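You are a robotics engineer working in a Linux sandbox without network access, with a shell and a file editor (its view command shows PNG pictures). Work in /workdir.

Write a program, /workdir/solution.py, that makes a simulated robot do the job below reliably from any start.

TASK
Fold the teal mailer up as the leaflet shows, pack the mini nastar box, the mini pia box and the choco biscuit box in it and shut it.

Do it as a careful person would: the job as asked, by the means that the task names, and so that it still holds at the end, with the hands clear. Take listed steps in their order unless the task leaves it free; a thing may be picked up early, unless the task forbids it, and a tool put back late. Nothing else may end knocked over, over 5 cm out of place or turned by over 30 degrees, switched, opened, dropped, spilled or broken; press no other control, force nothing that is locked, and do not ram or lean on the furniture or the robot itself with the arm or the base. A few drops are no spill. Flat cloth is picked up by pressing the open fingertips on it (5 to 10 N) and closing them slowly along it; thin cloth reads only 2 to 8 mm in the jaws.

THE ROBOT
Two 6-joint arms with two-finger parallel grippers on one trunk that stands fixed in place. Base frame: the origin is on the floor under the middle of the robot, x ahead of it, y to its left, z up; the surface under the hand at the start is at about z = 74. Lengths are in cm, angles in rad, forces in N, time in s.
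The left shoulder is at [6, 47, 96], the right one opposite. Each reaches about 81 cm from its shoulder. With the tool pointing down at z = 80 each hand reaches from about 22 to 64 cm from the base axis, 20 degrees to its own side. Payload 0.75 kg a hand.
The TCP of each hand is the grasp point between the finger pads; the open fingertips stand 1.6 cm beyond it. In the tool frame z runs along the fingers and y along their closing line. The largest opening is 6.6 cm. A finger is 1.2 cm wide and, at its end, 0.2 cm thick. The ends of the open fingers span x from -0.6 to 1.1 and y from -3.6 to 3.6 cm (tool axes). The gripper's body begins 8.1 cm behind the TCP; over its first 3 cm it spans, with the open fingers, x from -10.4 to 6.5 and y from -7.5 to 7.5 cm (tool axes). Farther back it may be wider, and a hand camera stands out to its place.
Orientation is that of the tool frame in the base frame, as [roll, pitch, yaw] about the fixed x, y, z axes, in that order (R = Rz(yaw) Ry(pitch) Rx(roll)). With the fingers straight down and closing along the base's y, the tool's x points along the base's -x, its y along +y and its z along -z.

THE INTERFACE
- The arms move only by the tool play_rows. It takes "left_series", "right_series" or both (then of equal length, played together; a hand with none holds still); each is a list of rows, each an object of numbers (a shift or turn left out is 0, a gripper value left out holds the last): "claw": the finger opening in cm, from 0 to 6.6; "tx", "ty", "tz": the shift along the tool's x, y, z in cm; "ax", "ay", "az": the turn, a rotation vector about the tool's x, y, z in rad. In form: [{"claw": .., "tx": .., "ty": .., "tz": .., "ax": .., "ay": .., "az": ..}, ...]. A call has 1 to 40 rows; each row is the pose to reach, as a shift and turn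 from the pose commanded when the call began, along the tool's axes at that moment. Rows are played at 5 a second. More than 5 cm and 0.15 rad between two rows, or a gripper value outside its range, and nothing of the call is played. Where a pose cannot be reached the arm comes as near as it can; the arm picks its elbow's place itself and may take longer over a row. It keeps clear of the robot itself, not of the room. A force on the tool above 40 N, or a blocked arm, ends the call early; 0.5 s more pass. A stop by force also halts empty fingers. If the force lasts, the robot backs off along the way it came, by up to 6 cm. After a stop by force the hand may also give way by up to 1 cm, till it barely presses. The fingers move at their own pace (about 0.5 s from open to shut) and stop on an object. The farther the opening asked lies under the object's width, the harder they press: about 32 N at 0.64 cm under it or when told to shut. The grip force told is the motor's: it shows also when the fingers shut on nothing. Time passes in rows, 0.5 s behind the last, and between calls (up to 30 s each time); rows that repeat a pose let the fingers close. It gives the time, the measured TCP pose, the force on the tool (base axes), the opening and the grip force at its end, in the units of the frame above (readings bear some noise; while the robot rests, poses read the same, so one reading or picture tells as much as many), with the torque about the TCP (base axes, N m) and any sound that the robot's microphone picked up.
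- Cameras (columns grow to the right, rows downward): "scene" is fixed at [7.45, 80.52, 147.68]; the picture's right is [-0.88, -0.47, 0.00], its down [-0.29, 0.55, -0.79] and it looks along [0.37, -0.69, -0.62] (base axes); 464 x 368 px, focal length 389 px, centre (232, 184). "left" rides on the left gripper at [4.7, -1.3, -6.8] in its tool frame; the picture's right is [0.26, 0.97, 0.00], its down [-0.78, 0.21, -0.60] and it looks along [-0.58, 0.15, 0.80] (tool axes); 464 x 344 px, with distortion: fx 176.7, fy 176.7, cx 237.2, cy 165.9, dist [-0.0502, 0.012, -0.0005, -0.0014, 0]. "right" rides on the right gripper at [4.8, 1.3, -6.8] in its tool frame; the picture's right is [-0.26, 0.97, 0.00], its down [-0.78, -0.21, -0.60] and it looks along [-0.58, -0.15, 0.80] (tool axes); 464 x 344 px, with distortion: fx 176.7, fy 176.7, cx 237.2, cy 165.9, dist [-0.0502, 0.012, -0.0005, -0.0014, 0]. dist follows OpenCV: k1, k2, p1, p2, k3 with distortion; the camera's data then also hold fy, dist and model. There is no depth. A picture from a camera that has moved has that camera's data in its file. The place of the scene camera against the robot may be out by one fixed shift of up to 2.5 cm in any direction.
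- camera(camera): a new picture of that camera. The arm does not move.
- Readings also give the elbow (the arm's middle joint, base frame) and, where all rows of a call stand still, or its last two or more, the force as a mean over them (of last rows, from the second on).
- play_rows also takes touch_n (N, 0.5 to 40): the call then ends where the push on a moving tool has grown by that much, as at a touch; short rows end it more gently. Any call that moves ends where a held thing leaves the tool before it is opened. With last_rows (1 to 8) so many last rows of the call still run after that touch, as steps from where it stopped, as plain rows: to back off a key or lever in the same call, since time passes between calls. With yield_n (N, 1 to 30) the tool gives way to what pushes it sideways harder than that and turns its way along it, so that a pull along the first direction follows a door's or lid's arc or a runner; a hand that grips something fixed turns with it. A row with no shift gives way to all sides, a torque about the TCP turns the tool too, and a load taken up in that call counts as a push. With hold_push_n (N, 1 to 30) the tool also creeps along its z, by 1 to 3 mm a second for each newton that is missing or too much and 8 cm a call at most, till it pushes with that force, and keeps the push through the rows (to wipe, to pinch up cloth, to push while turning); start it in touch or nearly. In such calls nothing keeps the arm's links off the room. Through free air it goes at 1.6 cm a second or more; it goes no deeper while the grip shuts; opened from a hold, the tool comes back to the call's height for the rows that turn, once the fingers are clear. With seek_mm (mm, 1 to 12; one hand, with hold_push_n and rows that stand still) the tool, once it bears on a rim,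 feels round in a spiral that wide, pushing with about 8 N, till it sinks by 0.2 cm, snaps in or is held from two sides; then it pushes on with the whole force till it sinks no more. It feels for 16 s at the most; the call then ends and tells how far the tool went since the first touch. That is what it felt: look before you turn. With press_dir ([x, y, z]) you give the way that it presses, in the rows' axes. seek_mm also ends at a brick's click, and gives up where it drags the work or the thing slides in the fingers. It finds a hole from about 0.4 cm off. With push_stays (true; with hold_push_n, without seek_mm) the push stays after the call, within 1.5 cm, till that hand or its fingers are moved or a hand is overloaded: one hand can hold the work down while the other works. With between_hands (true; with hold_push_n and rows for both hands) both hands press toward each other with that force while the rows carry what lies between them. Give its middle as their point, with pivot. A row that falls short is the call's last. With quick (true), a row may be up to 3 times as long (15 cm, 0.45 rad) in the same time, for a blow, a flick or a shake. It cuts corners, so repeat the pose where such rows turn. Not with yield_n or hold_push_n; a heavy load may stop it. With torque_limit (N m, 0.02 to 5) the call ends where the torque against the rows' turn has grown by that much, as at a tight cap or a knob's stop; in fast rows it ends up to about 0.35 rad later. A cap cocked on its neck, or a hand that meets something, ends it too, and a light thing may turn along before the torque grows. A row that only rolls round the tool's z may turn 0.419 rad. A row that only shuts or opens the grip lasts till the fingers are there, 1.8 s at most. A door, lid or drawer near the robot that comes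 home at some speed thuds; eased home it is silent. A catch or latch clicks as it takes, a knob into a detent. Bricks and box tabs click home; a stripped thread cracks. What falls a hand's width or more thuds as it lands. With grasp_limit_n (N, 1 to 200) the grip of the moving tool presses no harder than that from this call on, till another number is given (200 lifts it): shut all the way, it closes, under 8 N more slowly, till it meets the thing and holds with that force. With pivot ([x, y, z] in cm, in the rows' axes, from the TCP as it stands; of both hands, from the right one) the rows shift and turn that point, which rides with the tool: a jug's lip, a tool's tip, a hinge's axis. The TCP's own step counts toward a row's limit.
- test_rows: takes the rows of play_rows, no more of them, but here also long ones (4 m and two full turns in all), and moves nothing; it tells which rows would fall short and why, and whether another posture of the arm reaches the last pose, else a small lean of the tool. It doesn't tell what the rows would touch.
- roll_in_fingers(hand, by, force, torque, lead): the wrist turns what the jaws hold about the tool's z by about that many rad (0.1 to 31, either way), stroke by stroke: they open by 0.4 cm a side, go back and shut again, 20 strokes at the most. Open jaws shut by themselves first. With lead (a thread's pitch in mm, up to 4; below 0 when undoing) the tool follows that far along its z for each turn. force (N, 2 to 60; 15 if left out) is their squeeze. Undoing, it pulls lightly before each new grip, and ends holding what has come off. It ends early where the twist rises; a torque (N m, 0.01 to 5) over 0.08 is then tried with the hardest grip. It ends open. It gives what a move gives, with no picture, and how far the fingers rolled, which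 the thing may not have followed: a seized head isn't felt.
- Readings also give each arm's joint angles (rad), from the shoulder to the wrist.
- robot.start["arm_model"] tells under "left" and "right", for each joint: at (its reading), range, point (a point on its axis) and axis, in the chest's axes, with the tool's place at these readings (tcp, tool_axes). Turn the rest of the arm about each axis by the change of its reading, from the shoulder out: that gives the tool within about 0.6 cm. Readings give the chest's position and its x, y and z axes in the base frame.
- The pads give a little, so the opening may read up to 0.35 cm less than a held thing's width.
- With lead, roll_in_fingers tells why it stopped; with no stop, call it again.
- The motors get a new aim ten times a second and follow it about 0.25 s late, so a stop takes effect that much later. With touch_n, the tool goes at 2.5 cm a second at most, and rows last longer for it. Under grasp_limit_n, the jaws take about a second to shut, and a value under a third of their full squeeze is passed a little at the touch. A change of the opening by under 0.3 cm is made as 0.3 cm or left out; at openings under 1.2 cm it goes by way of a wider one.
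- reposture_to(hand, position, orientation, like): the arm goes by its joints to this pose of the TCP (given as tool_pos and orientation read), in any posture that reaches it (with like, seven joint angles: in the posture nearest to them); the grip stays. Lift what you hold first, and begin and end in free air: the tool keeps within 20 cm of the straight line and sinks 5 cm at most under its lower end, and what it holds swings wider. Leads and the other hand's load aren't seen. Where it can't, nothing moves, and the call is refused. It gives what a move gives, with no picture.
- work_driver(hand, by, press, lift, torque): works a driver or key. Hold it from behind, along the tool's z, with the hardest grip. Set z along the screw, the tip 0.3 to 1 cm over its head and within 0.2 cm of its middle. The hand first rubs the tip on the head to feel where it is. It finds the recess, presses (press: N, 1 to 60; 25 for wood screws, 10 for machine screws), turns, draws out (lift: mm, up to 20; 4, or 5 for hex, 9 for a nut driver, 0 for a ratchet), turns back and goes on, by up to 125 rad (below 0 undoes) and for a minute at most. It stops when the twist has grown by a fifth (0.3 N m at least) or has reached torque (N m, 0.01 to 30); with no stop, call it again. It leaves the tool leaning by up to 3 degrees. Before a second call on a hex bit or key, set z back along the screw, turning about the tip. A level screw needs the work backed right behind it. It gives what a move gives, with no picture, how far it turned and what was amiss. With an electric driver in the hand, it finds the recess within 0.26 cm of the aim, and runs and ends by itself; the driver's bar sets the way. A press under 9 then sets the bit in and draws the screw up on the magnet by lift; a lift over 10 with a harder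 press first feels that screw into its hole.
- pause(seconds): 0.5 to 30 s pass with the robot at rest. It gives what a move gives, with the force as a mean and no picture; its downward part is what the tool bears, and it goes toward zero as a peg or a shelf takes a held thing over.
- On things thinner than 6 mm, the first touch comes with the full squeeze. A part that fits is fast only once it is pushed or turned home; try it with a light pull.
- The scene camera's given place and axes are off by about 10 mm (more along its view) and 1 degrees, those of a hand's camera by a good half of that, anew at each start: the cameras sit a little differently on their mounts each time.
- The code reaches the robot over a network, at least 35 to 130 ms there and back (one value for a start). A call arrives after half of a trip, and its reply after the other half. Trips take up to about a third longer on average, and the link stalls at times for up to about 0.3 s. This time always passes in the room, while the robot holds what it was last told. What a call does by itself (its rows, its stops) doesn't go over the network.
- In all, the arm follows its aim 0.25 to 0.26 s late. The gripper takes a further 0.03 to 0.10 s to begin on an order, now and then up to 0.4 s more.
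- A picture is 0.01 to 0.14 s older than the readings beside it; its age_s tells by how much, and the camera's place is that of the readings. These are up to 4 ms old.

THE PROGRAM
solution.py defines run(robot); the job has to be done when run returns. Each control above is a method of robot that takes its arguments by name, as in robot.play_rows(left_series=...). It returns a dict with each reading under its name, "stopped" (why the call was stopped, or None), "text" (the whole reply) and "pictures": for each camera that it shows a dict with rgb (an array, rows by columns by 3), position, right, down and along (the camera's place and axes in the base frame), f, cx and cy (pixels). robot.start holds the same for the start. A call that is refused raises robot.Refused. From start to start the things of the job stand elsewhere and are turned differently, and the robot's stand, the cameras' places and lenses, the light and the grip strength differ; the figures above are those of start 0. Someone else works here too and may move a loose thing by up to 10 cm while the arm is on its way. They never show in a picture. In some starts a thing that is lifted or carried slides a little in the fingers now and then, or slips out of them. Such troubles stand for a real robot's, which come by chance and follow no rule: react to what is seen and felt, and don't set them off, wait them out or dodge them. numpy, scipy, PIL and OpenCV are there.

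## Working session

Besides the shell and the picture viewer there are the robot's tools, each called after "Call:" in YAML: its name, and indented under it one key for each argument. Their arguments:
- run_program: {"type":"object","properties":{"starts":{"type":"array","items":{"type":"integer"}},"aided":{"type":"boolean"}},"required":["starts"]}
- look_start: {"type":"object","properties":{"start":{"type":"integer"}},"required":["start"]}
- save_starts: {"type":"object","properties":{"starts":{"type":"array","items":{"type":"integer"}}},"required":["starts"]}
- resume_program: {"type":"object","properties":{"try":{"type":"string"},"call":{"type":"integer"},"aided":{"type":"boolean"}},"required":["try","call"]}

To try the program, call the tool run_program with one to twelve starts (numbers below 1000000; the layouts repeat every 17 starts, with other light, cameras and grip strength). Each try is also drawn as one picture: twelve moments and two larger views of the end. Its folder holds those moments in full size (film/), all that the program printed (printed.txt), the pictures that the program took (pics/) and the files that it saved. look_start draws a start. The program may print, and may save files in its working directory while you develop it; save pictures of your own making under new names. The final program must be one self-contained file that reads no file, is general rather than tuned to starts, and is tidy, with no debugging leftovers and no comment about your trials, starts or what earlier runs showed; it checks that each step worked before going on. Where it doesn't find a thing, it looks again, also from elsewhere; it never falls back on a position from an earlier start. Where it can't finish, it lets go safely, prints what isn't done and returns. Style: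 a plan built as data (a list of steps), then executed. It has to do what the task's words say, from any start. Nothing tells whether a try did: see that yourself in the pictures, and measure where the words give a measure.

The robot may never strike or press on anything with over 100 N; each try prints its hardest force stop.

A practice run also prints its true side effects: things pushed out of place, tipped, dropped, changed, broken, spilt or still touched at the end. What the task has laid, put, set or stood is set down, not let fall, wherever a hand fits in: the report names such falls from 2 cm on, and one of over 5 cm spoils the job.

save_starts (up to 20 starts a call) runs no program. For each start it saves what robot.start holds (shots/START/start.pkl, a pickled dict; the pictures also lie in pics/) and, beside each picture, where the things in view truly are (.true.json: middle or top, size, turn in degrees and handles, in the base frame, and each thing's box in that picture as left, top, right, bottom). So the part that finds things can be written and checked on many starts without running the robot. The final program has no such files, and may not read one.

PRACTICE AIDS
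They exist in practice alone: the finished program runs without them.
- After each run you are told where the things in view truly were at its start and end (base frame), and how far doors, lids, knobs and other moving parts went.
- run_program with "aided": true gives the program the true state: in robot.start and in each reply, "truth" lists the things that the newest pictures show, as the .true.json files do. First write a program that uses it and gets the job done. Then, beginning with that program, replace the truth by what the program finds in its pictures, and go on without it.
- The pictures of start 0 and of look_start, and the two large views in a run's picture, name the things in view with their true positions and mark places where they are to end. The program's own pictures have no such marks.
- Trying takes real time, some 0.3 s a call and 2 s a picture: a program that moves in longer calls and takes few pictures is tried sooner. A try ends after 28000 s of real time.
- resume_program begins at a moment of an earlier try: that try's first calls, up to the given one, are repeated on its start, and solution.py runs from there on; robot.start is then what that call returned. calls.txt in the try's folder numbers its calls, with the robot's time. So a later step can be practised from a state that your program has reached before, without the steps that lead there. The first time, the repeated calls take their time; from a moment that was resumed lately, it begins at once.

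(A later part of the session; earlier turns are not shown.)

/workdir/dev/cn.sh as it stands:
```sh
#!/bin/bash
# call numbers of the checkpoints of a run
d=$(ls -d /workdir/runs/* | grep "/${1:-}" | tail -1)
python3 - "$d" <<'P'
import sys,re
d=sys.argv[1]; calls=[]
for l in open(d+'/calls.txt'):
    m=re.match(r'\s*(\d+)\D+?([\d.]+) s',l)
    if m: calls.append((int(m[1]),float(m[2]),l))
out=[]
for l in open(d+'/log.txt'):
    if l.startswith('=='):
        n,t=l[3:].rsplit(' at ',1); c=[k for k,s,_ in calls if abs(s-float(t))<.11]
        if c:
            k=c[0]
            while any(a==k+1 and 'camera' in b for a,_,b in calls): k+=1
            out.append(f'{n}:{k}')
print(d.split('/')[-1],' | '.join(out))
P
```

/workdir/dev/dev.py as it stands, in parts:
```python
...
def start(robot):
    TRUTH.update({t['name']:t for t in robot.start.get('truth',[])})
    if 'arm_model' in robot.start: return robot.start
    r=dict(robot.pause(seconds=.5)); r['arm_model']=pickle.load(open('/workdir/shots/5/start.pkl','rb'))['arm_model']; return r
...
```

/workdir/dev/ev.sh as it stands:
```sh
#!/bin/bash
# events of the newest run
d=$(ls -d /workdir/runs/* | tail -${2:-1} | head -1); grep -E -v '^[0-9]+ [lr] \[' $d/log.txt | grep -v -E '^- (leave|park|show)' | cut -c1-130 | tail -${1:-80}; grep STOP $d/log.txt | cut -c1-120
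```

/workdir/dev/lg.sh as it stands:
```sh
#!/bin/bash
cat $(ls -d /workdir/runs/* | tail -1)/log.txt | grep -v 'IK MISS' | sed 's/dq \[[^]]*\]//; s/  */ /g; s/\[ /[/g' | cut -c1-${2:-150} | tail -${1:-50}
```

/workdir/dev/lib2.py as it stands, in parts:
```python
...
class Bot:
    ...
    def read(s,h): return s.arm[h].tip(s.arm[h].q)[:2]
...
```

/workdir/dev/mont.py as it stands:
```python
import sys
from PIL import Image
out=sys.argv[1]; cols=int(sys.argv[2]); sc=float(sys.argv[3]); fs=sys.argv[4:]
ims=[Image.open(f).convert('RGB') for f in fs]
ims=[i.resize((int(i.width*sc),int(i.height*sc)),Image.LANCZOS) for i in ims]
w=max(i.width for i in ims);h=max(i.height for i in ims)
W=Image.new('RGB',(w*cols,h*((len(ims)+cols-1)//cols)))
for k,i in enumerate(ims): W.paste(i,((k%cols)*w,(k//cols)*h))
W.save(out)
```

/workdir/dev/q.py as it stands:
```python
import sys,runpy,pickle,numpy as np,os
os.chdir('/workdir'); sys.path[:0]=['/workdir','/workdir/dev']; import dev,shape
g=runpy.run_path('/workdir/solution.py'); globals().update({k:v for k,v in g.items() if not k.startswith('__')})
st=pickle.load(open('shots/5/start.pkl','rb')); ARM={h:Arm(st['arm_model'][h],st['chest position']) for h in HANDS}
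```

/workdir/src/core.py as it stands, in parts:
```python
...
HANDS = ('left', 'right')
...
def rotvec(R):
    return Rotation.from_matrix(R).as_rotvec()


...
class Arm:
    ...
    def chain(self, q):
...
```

Call:
resume_program:
  try: "033_start5"
  call: 76
  aided: true

```text
start 5: the program ran to its end; ended at 277 s after 46 calls; force stops 0; side effects: post box front is still touched; post box left dust is still touched; post box right back ear is still touched; picture: runs/037_start5/film.png
truly, at the start (base frame, cm): teal mailer middle [34.9, 5.8, 74.1], turned -82.0 degrees; mini nastar box middle [22.4, 25.3, 74.8], turned 104.0 degrees; teal mailer inside top [35.2, 5.9, 74.3], turned -82.0 degrees; mini pia box middle [34.4, -26.7, 74.8], turned 109.0 degrees; choco biscuit box middle [61.8, -10.9, 74.8], turned -160.0 degrees; teal mailer left back ear middle [41.6, 17.5, 74.1], turned to 0.0 degrees (shut 90.0, open 0.0); teal mailer left outer wall middle [33.1, 18.2, 74.1], turned to -0.0 degrees (shut 90.0, open 0.0); teal mailer left wall top middle [32.5, 22.1, 74.1], turned to 0.0 degrees (shut 90.0, open 0.0); teal mailer back wall middle [43.3, 7.0, 74.1], turned to -0.0 degrees (shut 90.0, open 0.0); teal mailer left inner wall middle [32.0, 26.0, 74.1], turned to 0.0 degrees (shut 90.0, open 0.0); teal mailer left lid wing middle [50.0, 18.4, 74.1], turned to 0.0 degrees (shut 90.0, open 0.0); teal mailer left front ear middle [25.0, 15.1, 74.1], turned to -0.0 degrees (shut 90.0, open 0.0); teal mailer right wall top middle [37.2, -10.5, 74.1], turned to 0.0 degrees (shut 90.0, open 0.0); teal mailer right inner wall middle [37.8, -14.4, 74.1], turned to 0.0 degrees (shut 90.0, open 0.0); teal mailer right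 outer wall middle [36.6, -6.6, 74.1], turned to -0.0 degrees (shut 90.0, open 0.0); teal mailer right front ear middle [28.1, -5.9, 74.1], turned to -0.0 degrees (shut 90.0, open 0.0)
truly, at the end (base frame, cm): teal mailer middle [36.5, -0.1, 74.3], turned -90.0 degrees; mini nastar box middle [22.4, 25.3, 74.8], turned 104.0 degrees; teal mailer inside top [36.9, -0.1, 74.4], turned -90.0 degrees; mini pia box middle [28.9, -42.5, 74.8], turned 90.0 degrees; choco biscuit box middle [53.1, -35.9, 74.8], turned -160.0 degrees; teal mailer right back ear middle [39.4, -10.8, 77.3], turned to 7.7 degrees (shut 90.0, open 0.0); teal mailer front wall middle [31.6, -0.1, 77.9], turned to 90.7 degrees (shut 90.0, open 0.0); teal mailer left front ear middle [31.2, 10.5, 77.6], turned to -12.4 degrees (shut 90.0, open 0.0); teal mailer right lid wing middle [39.0, -10.4, 85.3], turned to -1.1 degrees (shut 90.0, open 0.0); teal mailer right outer wall middle [36.4, -12.6, 74.3], turned to -2.7 degrees (shut 90.0, open 0.0); teal mailer back wall middle [39.6, -0.1, 77.5], turned to 118.7 degrees (shut 90.0, open 0.0); teal mailer lid middle [39.0, 0.0, 85.3], turned to -43.3 degrees (shut 90.0, open 0.0); teal mailer left lid wing middle [39.2, 10.3, 85.0], turned to -2.6 degrees (shut 90.0, open 0.0); teal mailer left outer wall middle [36.5, 12.4, 74.2], turned to 0.8 degrees (shut 90.0, open 0.0); teal mailer right wall top middle [36.4, -16.6, 74.1], turned to 1.9 degrees (shut 90.0, open 0.0); teal mailer left back ear middle [40.9, 10.1, 77.8], turned to -36.3 degrees (shut 90.0, open 0.0)
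truly, parts that move: teal mailer left back ear turns from 90 (shut) to 0 (open) degrees: 0 at the start, -72.1 to 0 on the way, -36.3 at the end; teal mailer left outer wall turns from 90 (shut) to 0 (open) degrees: -0 at the start, -0.1 to 0.9 on the way, 0.8 at the end; teal mailer left wall top turns from 90 (shut) to 0 (open) degrees: 0 at the start, 0 to 0.8 on the way, 0.8 at the end; teal mailer back wall turns from 90 (shut) to 0 (open) degrees: -0 at the start, -0 to 160.8 on the way, 118.7 at the end; teal mailer left inner wall turns from 90 (shut) to 0 (open) degrees: 0 at the start, 0 to 0 on the way, -0 at the end; teal mailer left lid wing turns from 90 (shut) to 0 (open) degrees: 0 at the start, -4.3 to 0.1 on the way, -2.6 at the end; teal mailer left front ear turns from 90 (shut) to 0 (open) degrees: -0 at the start, -27.1 to -0 on the way, -12.4 at the end; teal mailer right wall top turns from 90 (shut) to 0 (open) degrees: 0 at the start, 0 to 2.2 on the way, 1.9 at the end
```

```bash
cd /workdir; dev/ev.sh 100 | grep -v -E 'under|pried| in '; dev/cn.sh
```

```text
== crease back at 179.7
- hold left -14.5 0.8 0 28
- crease_back right 153 -68
  see r held back=44 rbe=14 [ 37.3  -0.2 -87.8] 
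  see r over back=161 lbe=-72 lid=-72 rbe=-72 [ 37.1  -0.3 -88.6] 
  see r free back=88 lbe=-36 rbe=-36 rt=1 [ 37.1  -0.3 -88.5] 
  see s sync lbe=-36 rbe=-36 rt=1 [ 37.1  -0.3 -88.6] 
== front at 226.1
- swing_front right 151
  see r up back=88 front=148 lbe=-36 lfe=-27 lid=-34 rbe=-36 rfe=-27 [ 37.3  -0.2 -88. ] 
  see r free back=88 front=88 lbe=-36 lfe=-12 lid=-34 rfe=-12 [ 37.3  -0.2 -88. ] 
  see s sync back=88 front=88 lbe=-36 lfe=-12 lid=-34 [ 37.2  -0.2 -88.1] 
== right ears at 258.1
- pinch_front left
- peek left sync
  see l sync back=87 front=89 lbe=-36 lfe=-12 lid=-34 rfe=-12 [ 36.9  -0.3 -89. ] 
- crease_tab right back ear 158
TROUBLE the right hand was stopped
037_start5 crease back:76 | front:95 | right ears:111
```

```bash
cd /workdir; grep -A14 -E '^- crease_back' runs/037_start5/log.txt | cut -c1-120; dev/lg.sh 6 250
```

```text
- crease_back right 153 -68
201 r [16.2 14.3 8.9] e -0.04 -0.06 -0.43 F 1 -11 4 w 5.0 
203 r [6.5 12.4 7.2] e -0.38 -0.01 -0.19 F 4 -11 4 w 5.0 
205 r [6.5 12.4 7.2] e -0.41 0.04 -0.10 F 4 -10 5 w 0.18 
  see r held back=44 rbe=14 [ 37.3  -0.2 -87.8] 
210 r [6.5 -1.3 6.4] e -0.26 0.58 1.18 F 1 8 9 w 0.2 
211 r [6.7 -1.8 5.5] e -0.46 0.70 1.73 F 4 2 22 w 0.2 
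212 r [6.9 -2.0 4.9] e -0.68 0.70 2.05 F 2 4 23 w 0.2 
213 r [7.1 -2.0 4.5] e -0.94 0.54 2.18 F 1 1 25 w 0.2 
  see r over back=161 lbe=-72 lid=-72 rbe=-72 [ 37.1  -0.3 -88.6] 
223 r [6.5 6.7 9.8] e -0.24 0.05 -0.13 F 4 -9 3 w 0.2 
224 r [6.5 6.7 9.8] e -0.22 -0.00 -0.17 F 3 -8 3 w 4.0 
226 r [16.2 8.2 11.9] e -0.19 0.12 -0.39 F -3 8 -6 w 4.0 
  see r free back=88 lbe=-36 rbe=-36 rt=1 [ 37.1  -0.3 -88.5] 
- show
274 r [5.8 3.7 3.4] e 2.61 3.32 0.22 F 12 -1 9 w 2.61 
 see r in back=120 front=92 lbe=-36 lfe=-12 lw=-4 lid=-44 rbe=8 ro=-3 rt=2 [36.5 -0.2 -90.1] tilt 1
276 r [4.8 2.7 3.2] e 3.72 4.51 0.36 F 17 9 9 w 2.56 
277 r [3.8 1.7 3.1] e 4.79 5.84 0.38 F -1 2 -2 w 2.7 STOP stopped in row 3 (right hand): the arm was blocked; the commanded pose is now the measured
 ['stopped in row 3 (right hand): the arm was blocked; the commanded pose is now the measured one']
TROUBLE the right hand was stopped
```

```bash
cd /workdir; grep -A7 -E '^- crease_tab' runs/037_start5/log.txt | cut -c1-120; cd runs/037_start5; ls pics | grep png | tr '\n' ' '; python3 /workdir/dev/mont.py /workdir/m.png 3 0.9 pics/*right.png film/$(ls film | tail -1)
```

```text
- crease_tab right back ear 158
267 r [14.9 8.1 6.7] e -0.12 -0.10 -0.23 F 3 -6 4 w 0.0 
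269 r [9.3 8.9 1.5] e 0.43 0.86 0.05 F 5 -4 6 w 0.0 
274 r [5.8 3.7 3.4] e 2.61 3.32 0.22 F 12 -1 9 w 2.61 
  see r in back=120 front=92 lbe=-36 lfe=-12 lw=-4 lid=-44 rbe=8 ro=-3 rt=2 [ 36.5  -0.2 -90.1] tilt 1
276 r [4.8 2.7 3.2] e 3.72 4.51 0.36 F 17 9 9 w 2.56 
277 r [3.8 1.7 3.1] e 4.79 5.84 0.38 F -1 2 -2 w 2.7 STOP stopped in row 3 (right hand): the arm was blocked; the comman
    ['stopped in row 3 (right hand): the arm was blocked; the commanded pose is now the measured one']
113_right.png 120_right.png 125_right.png 126_scene.png 130_right.png 137_right.png 141_right.png 144_scene.png 149_left.png 154_right.png 
```

View /workdir/m.png

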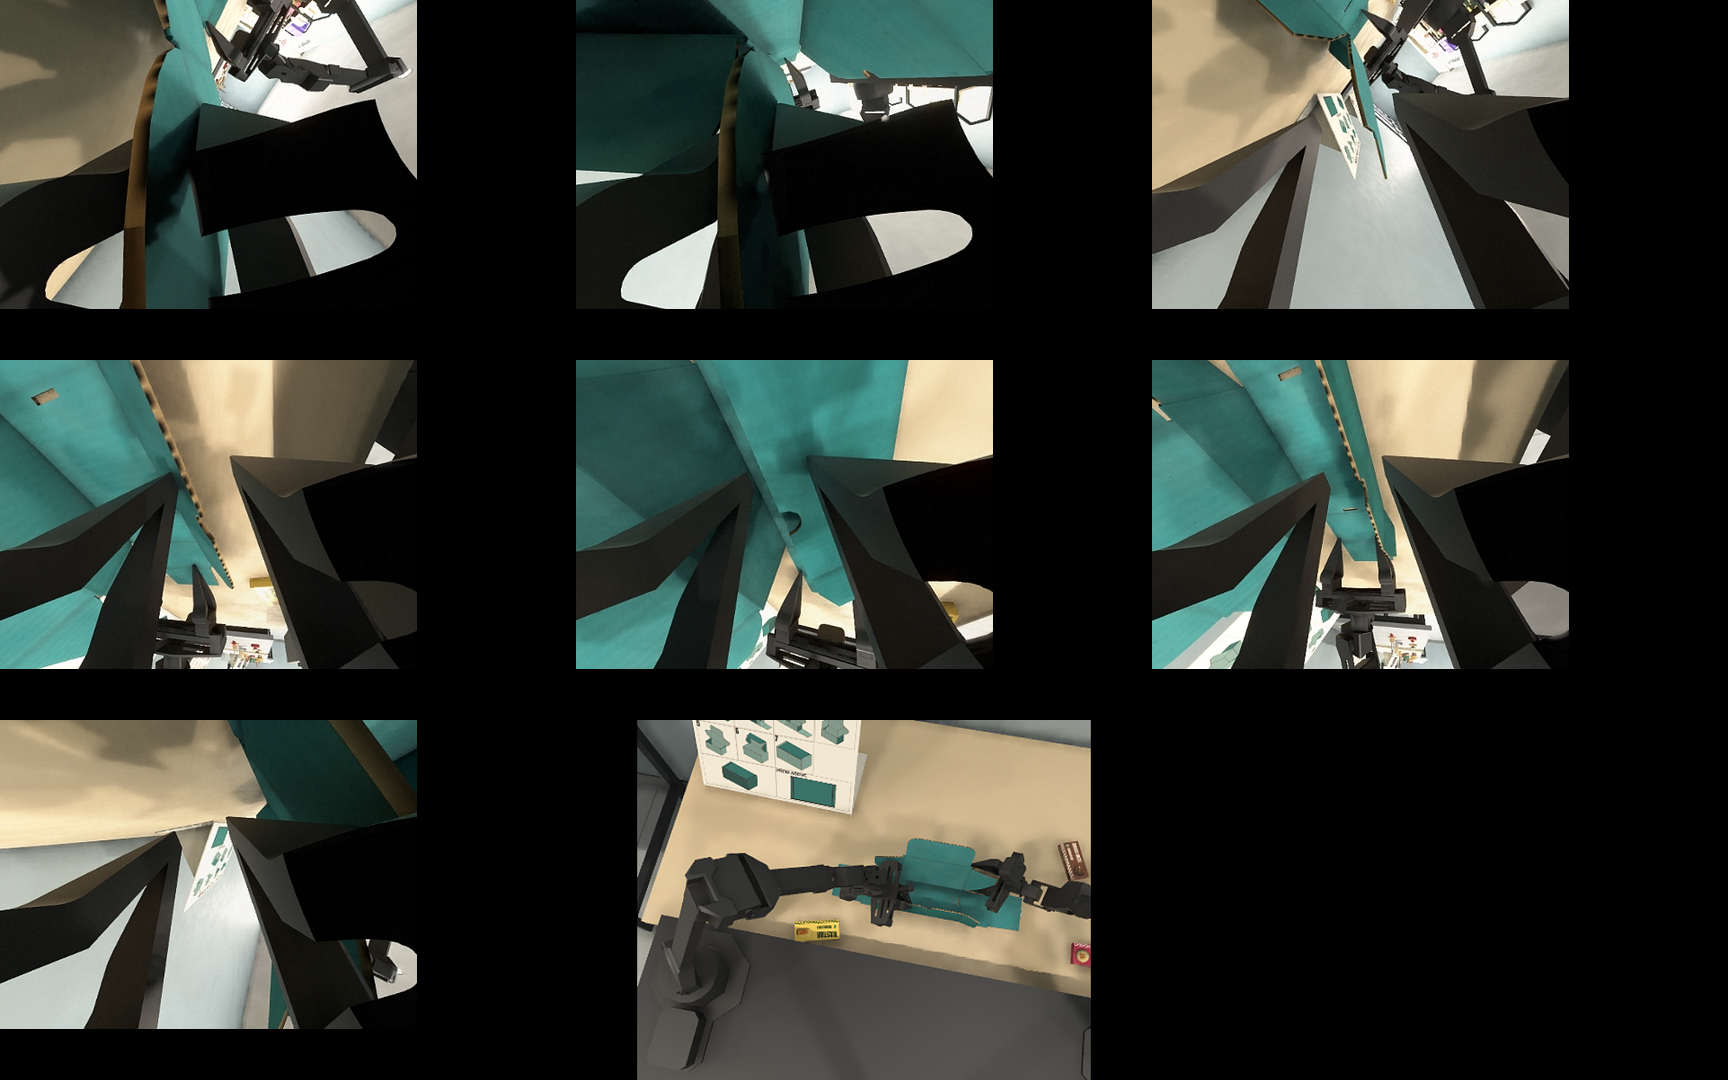

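```bash
cd /workdir; cat dev/vis0.py dev/a5.py; python3 - <<'E'
import pickle,json
s=pickle.load(open('/workdir/shots/5/start.pkl','rb'))
print({k:(v if k!='rgb' else v.shape) for k,v in s['pictures']['right'].items()})
print({k:(v if k!='rgb' else v.shape) for k,v in s['pictures']['scene'].items()})
E
```

```text
import pickle,sys,cv2
import numpy as np
from scipy.spatial.transform import Rotation as Rot
from scipy.ndimage import map_coordinates
from scipy.optimize import least_squares
np.set_printoptions(precision=2,suppress=True,linewidth=200)
def rot(v): return Rot.from_rotvec(np.array(v,float)).as_matrix()
def rvec(R): return Rot.from_matrix(R).as_rotvec()
def campose(p): 
    R=np.column_stack([p['right'],p['down'],p['along']]); return np.array(p['position'],float),Rot.from_matrix(R).as_matrix()
def proj(p,pose,P):
    d=(P-pose[0])@pose[1]; z=np.maximum(d[...,2],1e-3); x=d[...,0]/z; y=d[...,1]/z
    if 'dist' in p:
        k1,k2,p1,p2,k3=p['dist']; r=np.minimum(x*x+y*y,6); g=1+k1*r+k2*r*r+k3*r**3
        x,y=x*g+2*p1*x*y+p2*(r+2*x*x), y*g+p1*(r+2*y*y)+2*p2*x*y
    return np.stack([p['f']*x+p['cx'],p.get('fy',p['f'])*y+p['cy']],-1)
HALF=[(0,-12.2),(8.4,-12.2),(8.45,-12.0),(10.3,-11.9),(12.86,-10.45),(12.86,-5.6),(12.5,-5.2),(12.5,-5.0),(16.08,-5.0),(16.1,-4.62),(23.92,-4.33),(23.92,4.33),(16.1,4.62),(16.08,5.0),(12.5,5.0),(12.5,5.2),(12.86,5.6),(12.86,10.45),(10.3,11.9),(8.45,12.0),(7.9,12.45),(9.3,12.8),(10.7,13.5),(12.3,14.7),(14.0,16.5),(14.0,18.7),(7.7,21.03),(7.7,21.66),(7.2,21.7),(7.2,26.3),(6.95,27.3),(6.2,28.08),(5.2,28.35),(0,28.35)]
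def outline(half=HALF):
    h=np.array(half,float); return np.vstack([h,(h*[-1,1])[-2:0:-1]])
def samples(poly,step=.5,margin=.25):
    P=[];N=[];I=[]
    for i,(a,b) in enumerate(zip(poly,np.roll(poly,-1,0))):
        L=np.linalg.norm(b-a)
        if L<2*margin+.1: continue
        t=(b-a)/L
        for s in np.linspace(margin,L-margin,max(1,int((L-2*margin)/step)+1)): P.append(a+t*s);N.append([t[1],-t[0]]);I.append(i)
    return np.array(P),np.array(N),np.array(I)
def maps(rgb):
    f=rgb.astype(np.float32)
    teal=(f[...,1]-f[...,0])/(f[...,1]+f[...,0]+20)
    return teal,f
def edges(p,pose,M,P,N,reach):
    """M=(centre,R). returns 3d pts, image normals, found pts"""
    c,R=M; P3=np.c_[P,np.zeros(len(P))]@R.T+c; N3=np.c_[N,np.zeros(len(P))]@R.T
    facing=((pose[0]-P3)*N3).sum(1)>0
    P3[:,2]=np.where(facing,74.0,74.3)
    q=proj(p,pose,P3); T3=np.cross([0,0,1],N3); t=proj(p,pose,P3+.05*T3)-q; t/=np.linalg.norm(t,axis=1)[:,None]+1e-9
    n=np.c_[t[:,1],-t[:,0]]; n*=np.sign(((proj(p,pose,P3+.05*N3)-q)*n).sum(1))[:,None]
    f=p['rgb'].astype(np.float32); g=cv2.GaussianBlur(f[...,0]-f[...,1],(0,0),.6); teal,_=maps(p['rgb']); red=f[...,0]
    s=np.arange(-reach-2,reach+2.01,.5); Q=q[:,None]+n[:,None]*s[None,:,None]
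    sm=lambda im:map_coordinates(im,[Q[...,1],Q[...,0]],order=1,mode='nearest')
    G=sm(g);Te=sm(teal);Re=sm(red)
    d=G[:,5:-3]-G[:,3:-5]; ok=(Te[:,:-8]>.2)&(Te[:,8:]<.05)&(Re[:,8:]>70)
    sc=np.where(ok,d,0)*(1-.5*np.abs(s[4:-4])/reach); k=sc.argmax(1); i=np.arange(len(k)); kk=np.clip(k,1,d.shape[1]-2)
    a,b_,c_=d[i,kk-1],d[i,kk],d[i,kk+1]; off=np.clip(.5*(a-c_)/np.minimum(a-2*b_+c_,-1e-6),-1,1)
    e=s[4:-4][kk]+off*.5; E=q+n*e[:,None]; H,W=g.shape
    good=(sc[i,k]>4)&(E[:,0]>3)&(E[:,0]<W-4)&(E[:,1]>3)&(E[:,1]<H-4)&(((P3-pose[0])@pose[1])[:,2]>2)
    return P3,n,E,good
def fit(p,M,poly,pose=None,reaches=(25,15,8,4,3,2)):
    pose=pose or campose(p); P,N,I=samples(poly)
    for reach in reaches:
        P3,n,E,g=edges(p,pose,M,P,N,reach)
        def mk(x): return pose[0]+x[:3],rot(x[3:])@pose[1]
        def res(x): return np.r_[((proj(p,mk(x),P3[g])-E[g])*n[g]).sum(1),x[:3]*.5,x[3:]*10]
        r=least_squares(res,np.zeros(6),loss='cauchy',f_scale=reach/4); pose=mk(r.x)
    return pose,r.fun[:-6],I[g]
def mpose(t):
    return np.array(t['centre'],float),rot([0,0,np.radians(t['yaw'])])
def draw(p,pose,M,poly,sc=2):
    im=cv2.resize(p['rgb'],None,fx=sc,fy=sc,interpolation=cv2.INTER_CUBIC)
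    P,N,I=samples(poly,.3,0.02); q=proj(p,pose,np.c_[P,np.zeros(len(P))+.2]@M[1].T+M[0])
    for x,y in q: 
        if abs(x)<1e4 and abs(y)<1e4: cv2.circle(im,(int((x+.5)*sc),int((y+.5)*sc)),1,(255,0,0),-1)
    return im
from vis0 import *
exec(open('a2.py').read().split('for h in')[0])
TIP={'left':[(6.61,-1,1,104,77),(6.61,-1,-1,104,131),(6.61,1,1,483,167),(6.61,1,-1,460,210),(3.49,-1,1,200,99),(3.49,-1,-1,194,152),(3.49,1,1,402,147),(3.49,1,-1,383,194),(1.01,-1,1,274,116),(1.01,1,1,334,130),(1.01,1,-1,318,178)],
'right':[(6.61,-1,1,46,133),(6.61,-1,-1,75,184),(6.61,1,1,476,19),(6.61,1,-1,479,85),(3.49,-1,1,136,109),(3.49,-1,-1,161,163),(3.49,1,1,366,46),(1.01,-1,1,213,88),(1.01,-1,-1,235,146),(1.01,1,1,281,68)]}
OBS={}
for h in('left','right'):
    obs=[]
    for r in rec:
        if r[0]!='pic' or r[1]!=h: continue
        c,p,st=r[1:4]; pose,res,_=fit(p,M,poly)
        P3,n,E,g=edges(p,pose,M,P,N,2)
        q=np.array(st[h+'_joint angles'])[J]; tp=np.array(st[c+'_tool_pos']);tR=Rot.from_euler('xyz',st[c+'_orientation']).as_matrix()
        obs.append((p,P3[g],n[g],E[g],q,tp,tR,pose))
    OBS[h]=obs[:15]
def model(h,x,o,gl):
    m=st0['arm_model'][h]
    p,P3,n,E,q,tp,tR,_=o; f=fk(m,q,True); A,Pn=f[2:]
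    com=f[0]-f[1][:,2]*13; tau=np.cross(com-Pn,[0,0,-1.]); tau=(tau*A).sum(1)/10
    dq=x[:6]+gl[8:14]*tau+gl[14:20]*np.tanh(tau*20)
    g=fk(m,q+dq); dR=g[1]@f[1].T; T=(tp+g[0]-f[0],dR@tR); p0=campose(p)
    cp=tR.T@(p0[0]-tp)+x[6:9]; cR=rot(x[9:12])@tR.T@p0[1]
    return T,(T[0]+T[1]@cp,T[1]@cR),(cp,cR)
for wf,wb,wi in((1e4,1e4,1e3),(100,1e4,1e3),(100,100,1e3),(100,100,.01)):
    def res(X):
        out=[];gl=X[32:]; Mr=rot([0,0,gl[2]])
        for i,h in enumerate(OBS):
            x=X[16*i:16*i+16]; pp=lambda p:dict(p,f=p['f']+x[12],fy=p['fy']+x[12],cx=p['cx']+x[13],cy=p['cy']+x[14],dist=p['dist']+np.r_[x[15]/100,0,0,0,0])
            for o in OBS[h]:
                P3=(o[1]-M[0])@Mr.T+M[0]+[gl[0],gl[1],0]; T,c,mount=model(h,x,o,gl)
                out.append(((proj(pp(o[0]),c,P3)-o[3])*o[2]).sum(1))
            t=np.array(TIP[h]); Q=np.c_[gl[3]+t[:,2]*gl[4],t[:,1]*(t[:,0]/2+gl[5]),gl[6]+0*t[:,0]]
            out.append(3*(proj(pp(o[0]),mount,Q)-(t[:,3:]/3-.5+[140,90])).ravel())
            out+=[x[:6]*20,x[6:9]*1,x[9:12]*50,x[12:]*wi]
        return np.concatenate(out+[gl[:2]*30,gl[2:3]*100,gl[8:14]*wf,gl[14:]*wb])
    X=np.zeros(52);X[36]=.6;X[38]=1.6
    r=least_squares(res,X,loss='soft_l1',f_scale=.5,max_nfev=25); X=r.x; gl=X[32:]
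    print('== res',np.median(abs(r.fun)).round(3),r.cost.round(),'M',gl[:2],np.degrees(gl[2]).round(2),'tip',gl[3:7],'flex',np.degrees(gl[8:14]),np.degrees(gl[14:]))
    for i,h in enumerate(OBS):
        x=X[16*i:16*i+16]; print(h,'dq',np.degrees(x[:6]),'cam',x[6:9],np.degrees(x[9:12]),x[12:], model(h,x,OBS[h][0],gl)[2][0])
{'position': array([ 28.41, -10.95, 108.11]), 'right': array([ 0.2502,  0.968 , -0.022 ]), 'down': array([ 0.7862, -0.1898,  0.5881]), 'along': array([ 0.5651, -0.1644, -0.8085]), 'f': 176.7, 'cx': 237.2, 'cy': 165.9, 'fy': 176.7, 'dist': array([-0.0502,  0.012 , -0.0005, -0.0014,  0.    ]), 'model': 'radial', 'age_s': 0.049, 'rgb': (344, 464, 3)}
{'position': array([  5.51,   9.47, 181.9 ]), 'right': array([ 0.194, -0.981,  0.   ]), 'down': array([-0.9458, -0.187 , -0.2655]), 'along': array([ 0.2604,  0.0515, -0.9641]), 'f': 437.4, 'cx': 232.0, 'cy': 184.0, 'age_s': 0.081, 'rgb': (368, 464, 3)}
```

```bash
cd /workdir; python3 - <<'E'
import cv2,numpy as np
a=cv2.imread('runs/037_start5/pics/130_right.png')[0:200,0:300]; b=cv2.imread('runs/034_start5/pics/237_left.png')[60:260,130:430]
cv2.imwrite('m.png',cv2.resize(np.hstack([a,b]),None,fx=2.2,fy=2.2,interpolation=cv2.INTER_CUBIC))
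E
ls runs/004_start5/pics | head -8; ls runs/*/rec.pkl | wc -l
```

```text
000_left.json
000_left.png
000_right.json
000_right.png
000_scene.json
000_scene.png
003_left.json
003_left.png
34
```

View /workdir/m.png

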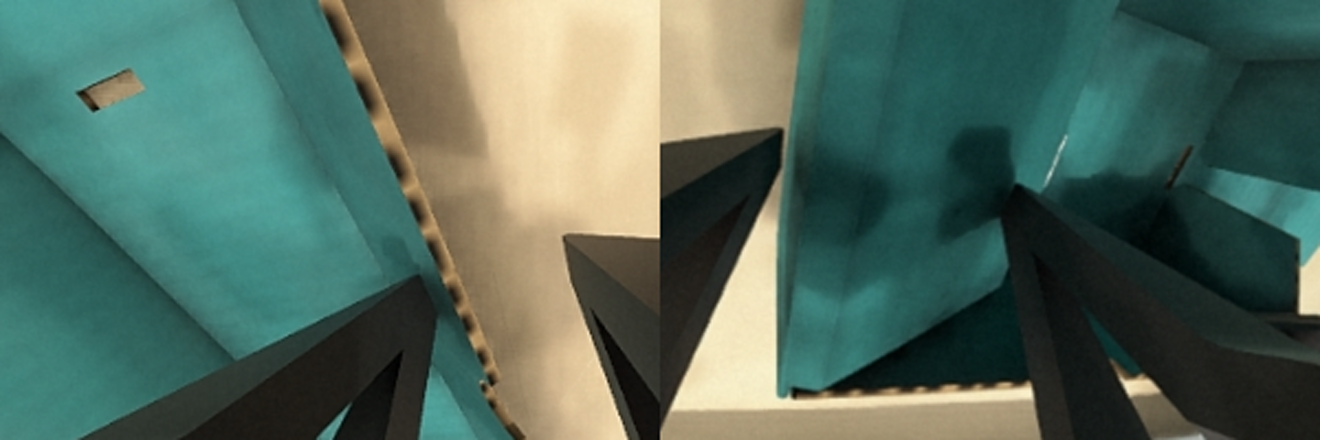

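```bash
cd /workdir; ls runs/004_start5/pics | grep png | tr '\n' ' '; ls runs/035_start5/pics | grep png | tr '\n' ' '; python3 dev/mont.py m.png 3 1.15 runs/035_start5/pics/{155,170}_right.png runs/035_start5/pics/{192,207,227,232}_left.png 2>&1 | tail -1
```

```text
000_left.png 000_right.png 000_scene.png 003_left.png 005_left.png 008_left.png 010_left.png 012_left.png 015_left.png 017_left.png 020_left.png 022_left.png 025_left.png 027_left.png 030_left.png 032_left.png 035_left.png 037_left.png 039_left.png 041_left.png 044_left.png 046_left.png 048_left.png 052_right.png 054_right.png 057_right.png 059_right.png 061_right.png 064_right.png 066_right.png 069_right.png 071_right.png 074_right.png 076_right.png 079_right.png 081_right.png 084_right.png 086_right.png 088_right.png 090_right.png 093_right.png 095_right.png 097_right.png 100_scene.png 145_scene.png 150_left.png 155_right.png 161_right.png 165_right.png 169_right.png 174_right.png 177_right.png 190_left.png 197_left.png 200_left.png 205_left.png 209_left.png 213_left.png 214_scene.png 221_left.png 224_left.png 229_left.png 236_left.png 239_left.png 243_left.png 245_left.png 247_left.png 249_left.png 251_left.png 254_left.png 256_left.png 258_left.png 262_left.png 263_scene.png FileNotFoundError: [Errno 2] No such file or directory: 'runs/035_start5/pics/170_right.png'
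```

```bash
cd /workdir; python3 dev/mont.py m.png 3 1.15 runs/035_start5/pics/{165,177}_right.png runs/035_start5/pics/{213,229,239}_left.png runs/004_start5/pics/054_right.png
```

```text
(no output)
```

View /workdir/m.png

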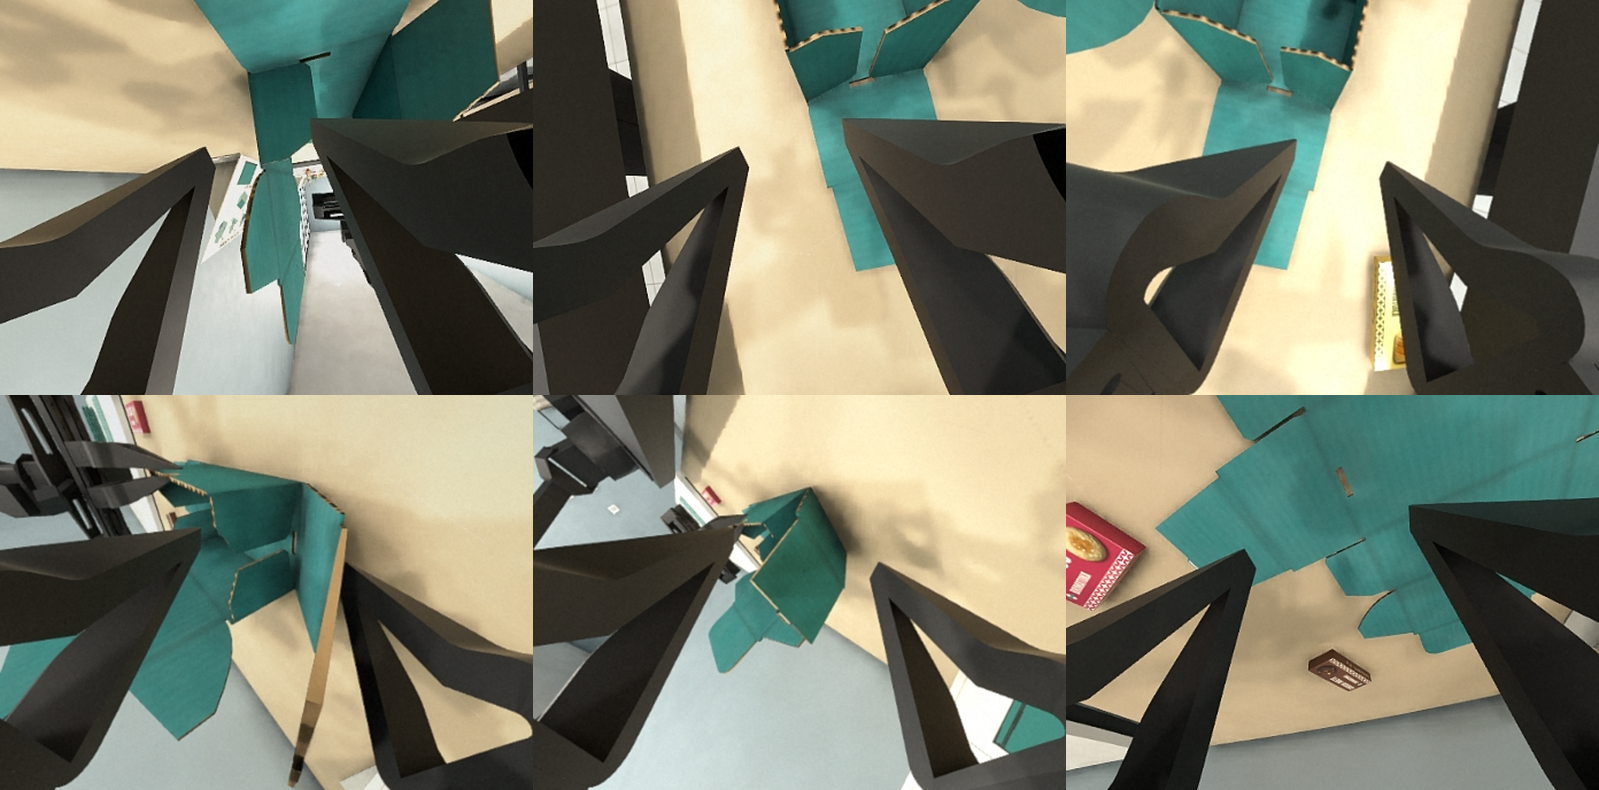

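```bash
cd /workdir; python3 - <<'E'
exec(open('/workdir/dev/q.py').read())
import glob
recs=[r for n in (27,33,34,35,37) for r in pickle.load(open(f'runs/0{n}_start5/rec.pkl','rb'))]
for h in HANDS:
    a=ARM[h]; M=[]
    for r in recs:
        if r['cam']!=h: continue
        p,R=a.chain(r['q'][h])[:2]; c=r['pic']; Rc=np.column_stack([c['right'],c['down'],c['along']])
        M.append(np.r_[R.T@(c['position']-p),np.degrees(rotvec(R.T@Rc))])
    M=np.array(M); print(h,len(M),M.mean(0),M.std(0),np.abs(M-M.mean(0)).max(0))
print(st['arm_model']['right'],st['chest position'],st['chest axes'])
E
```

```text
left 40 [  4.77  -1.44  -6.73 -31.14 -24.    72.5 ] [0.04 0.03 0.03 0.08 0.07 0.07] [0.07 0.09 0.07 0.23 0.14 0.17]
right 48 [  4.73   1.25  -6.78 -25.66 -33.4  100.84] [0.04 0.04 0.03 0.06 0.08 0.08] [0.08 0.1  0.06 0.21 0.21 0.2 ]
{'at': [0.90879, 0.29915, 0.0, 1.32732, 0.00105, 1.54025, 0.90129], 'range': [[-3.05433, 3.05433], [-1.81514, 1.22173], [0.0, 0.0], [0.03491, 3.10669], [-3.05433, 3.05433], [-1.8326, 2.19911], [-3.05433, 3.05433]], 'point': [[6.0, -47.0, -4.8], [6.0, -47.0, 0.0], [6.0, -47.0, 0.0], [14.93, -35.54, 26.91], [27.21, -19.78, 25.8], [33.34, -11.91, 25.24], [33.17, -12.11, 14.77]], 'axis': [[0.0, 0.0, 1.0], [-0.7888, 0.6147, 0.0], [0.0, 0.0, 0.0], [-0.7888, 0.6147, 0.0], [0.6137, 0.7876, -0.0558], [-0.7888, 0.6147, 0.001], [-0.0163, -0.0194, -0.9997]], 'slides': [False, False, False, False, False, False, False], 'tcp': [33.03, -12.3, 5.27], 'tool_axes': [[-0.9999, -0.0066, 0.0157], [-0.0069, 0.9998, -0.0193], [-0.0155, -0.0194, -0.9997]]} [0.01, -0.01, 96.01] [[1.0, 0.0004, 0.0], [-0.0004, 1.0, 0.0], [0.0, 0.0, 1.0]]
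```

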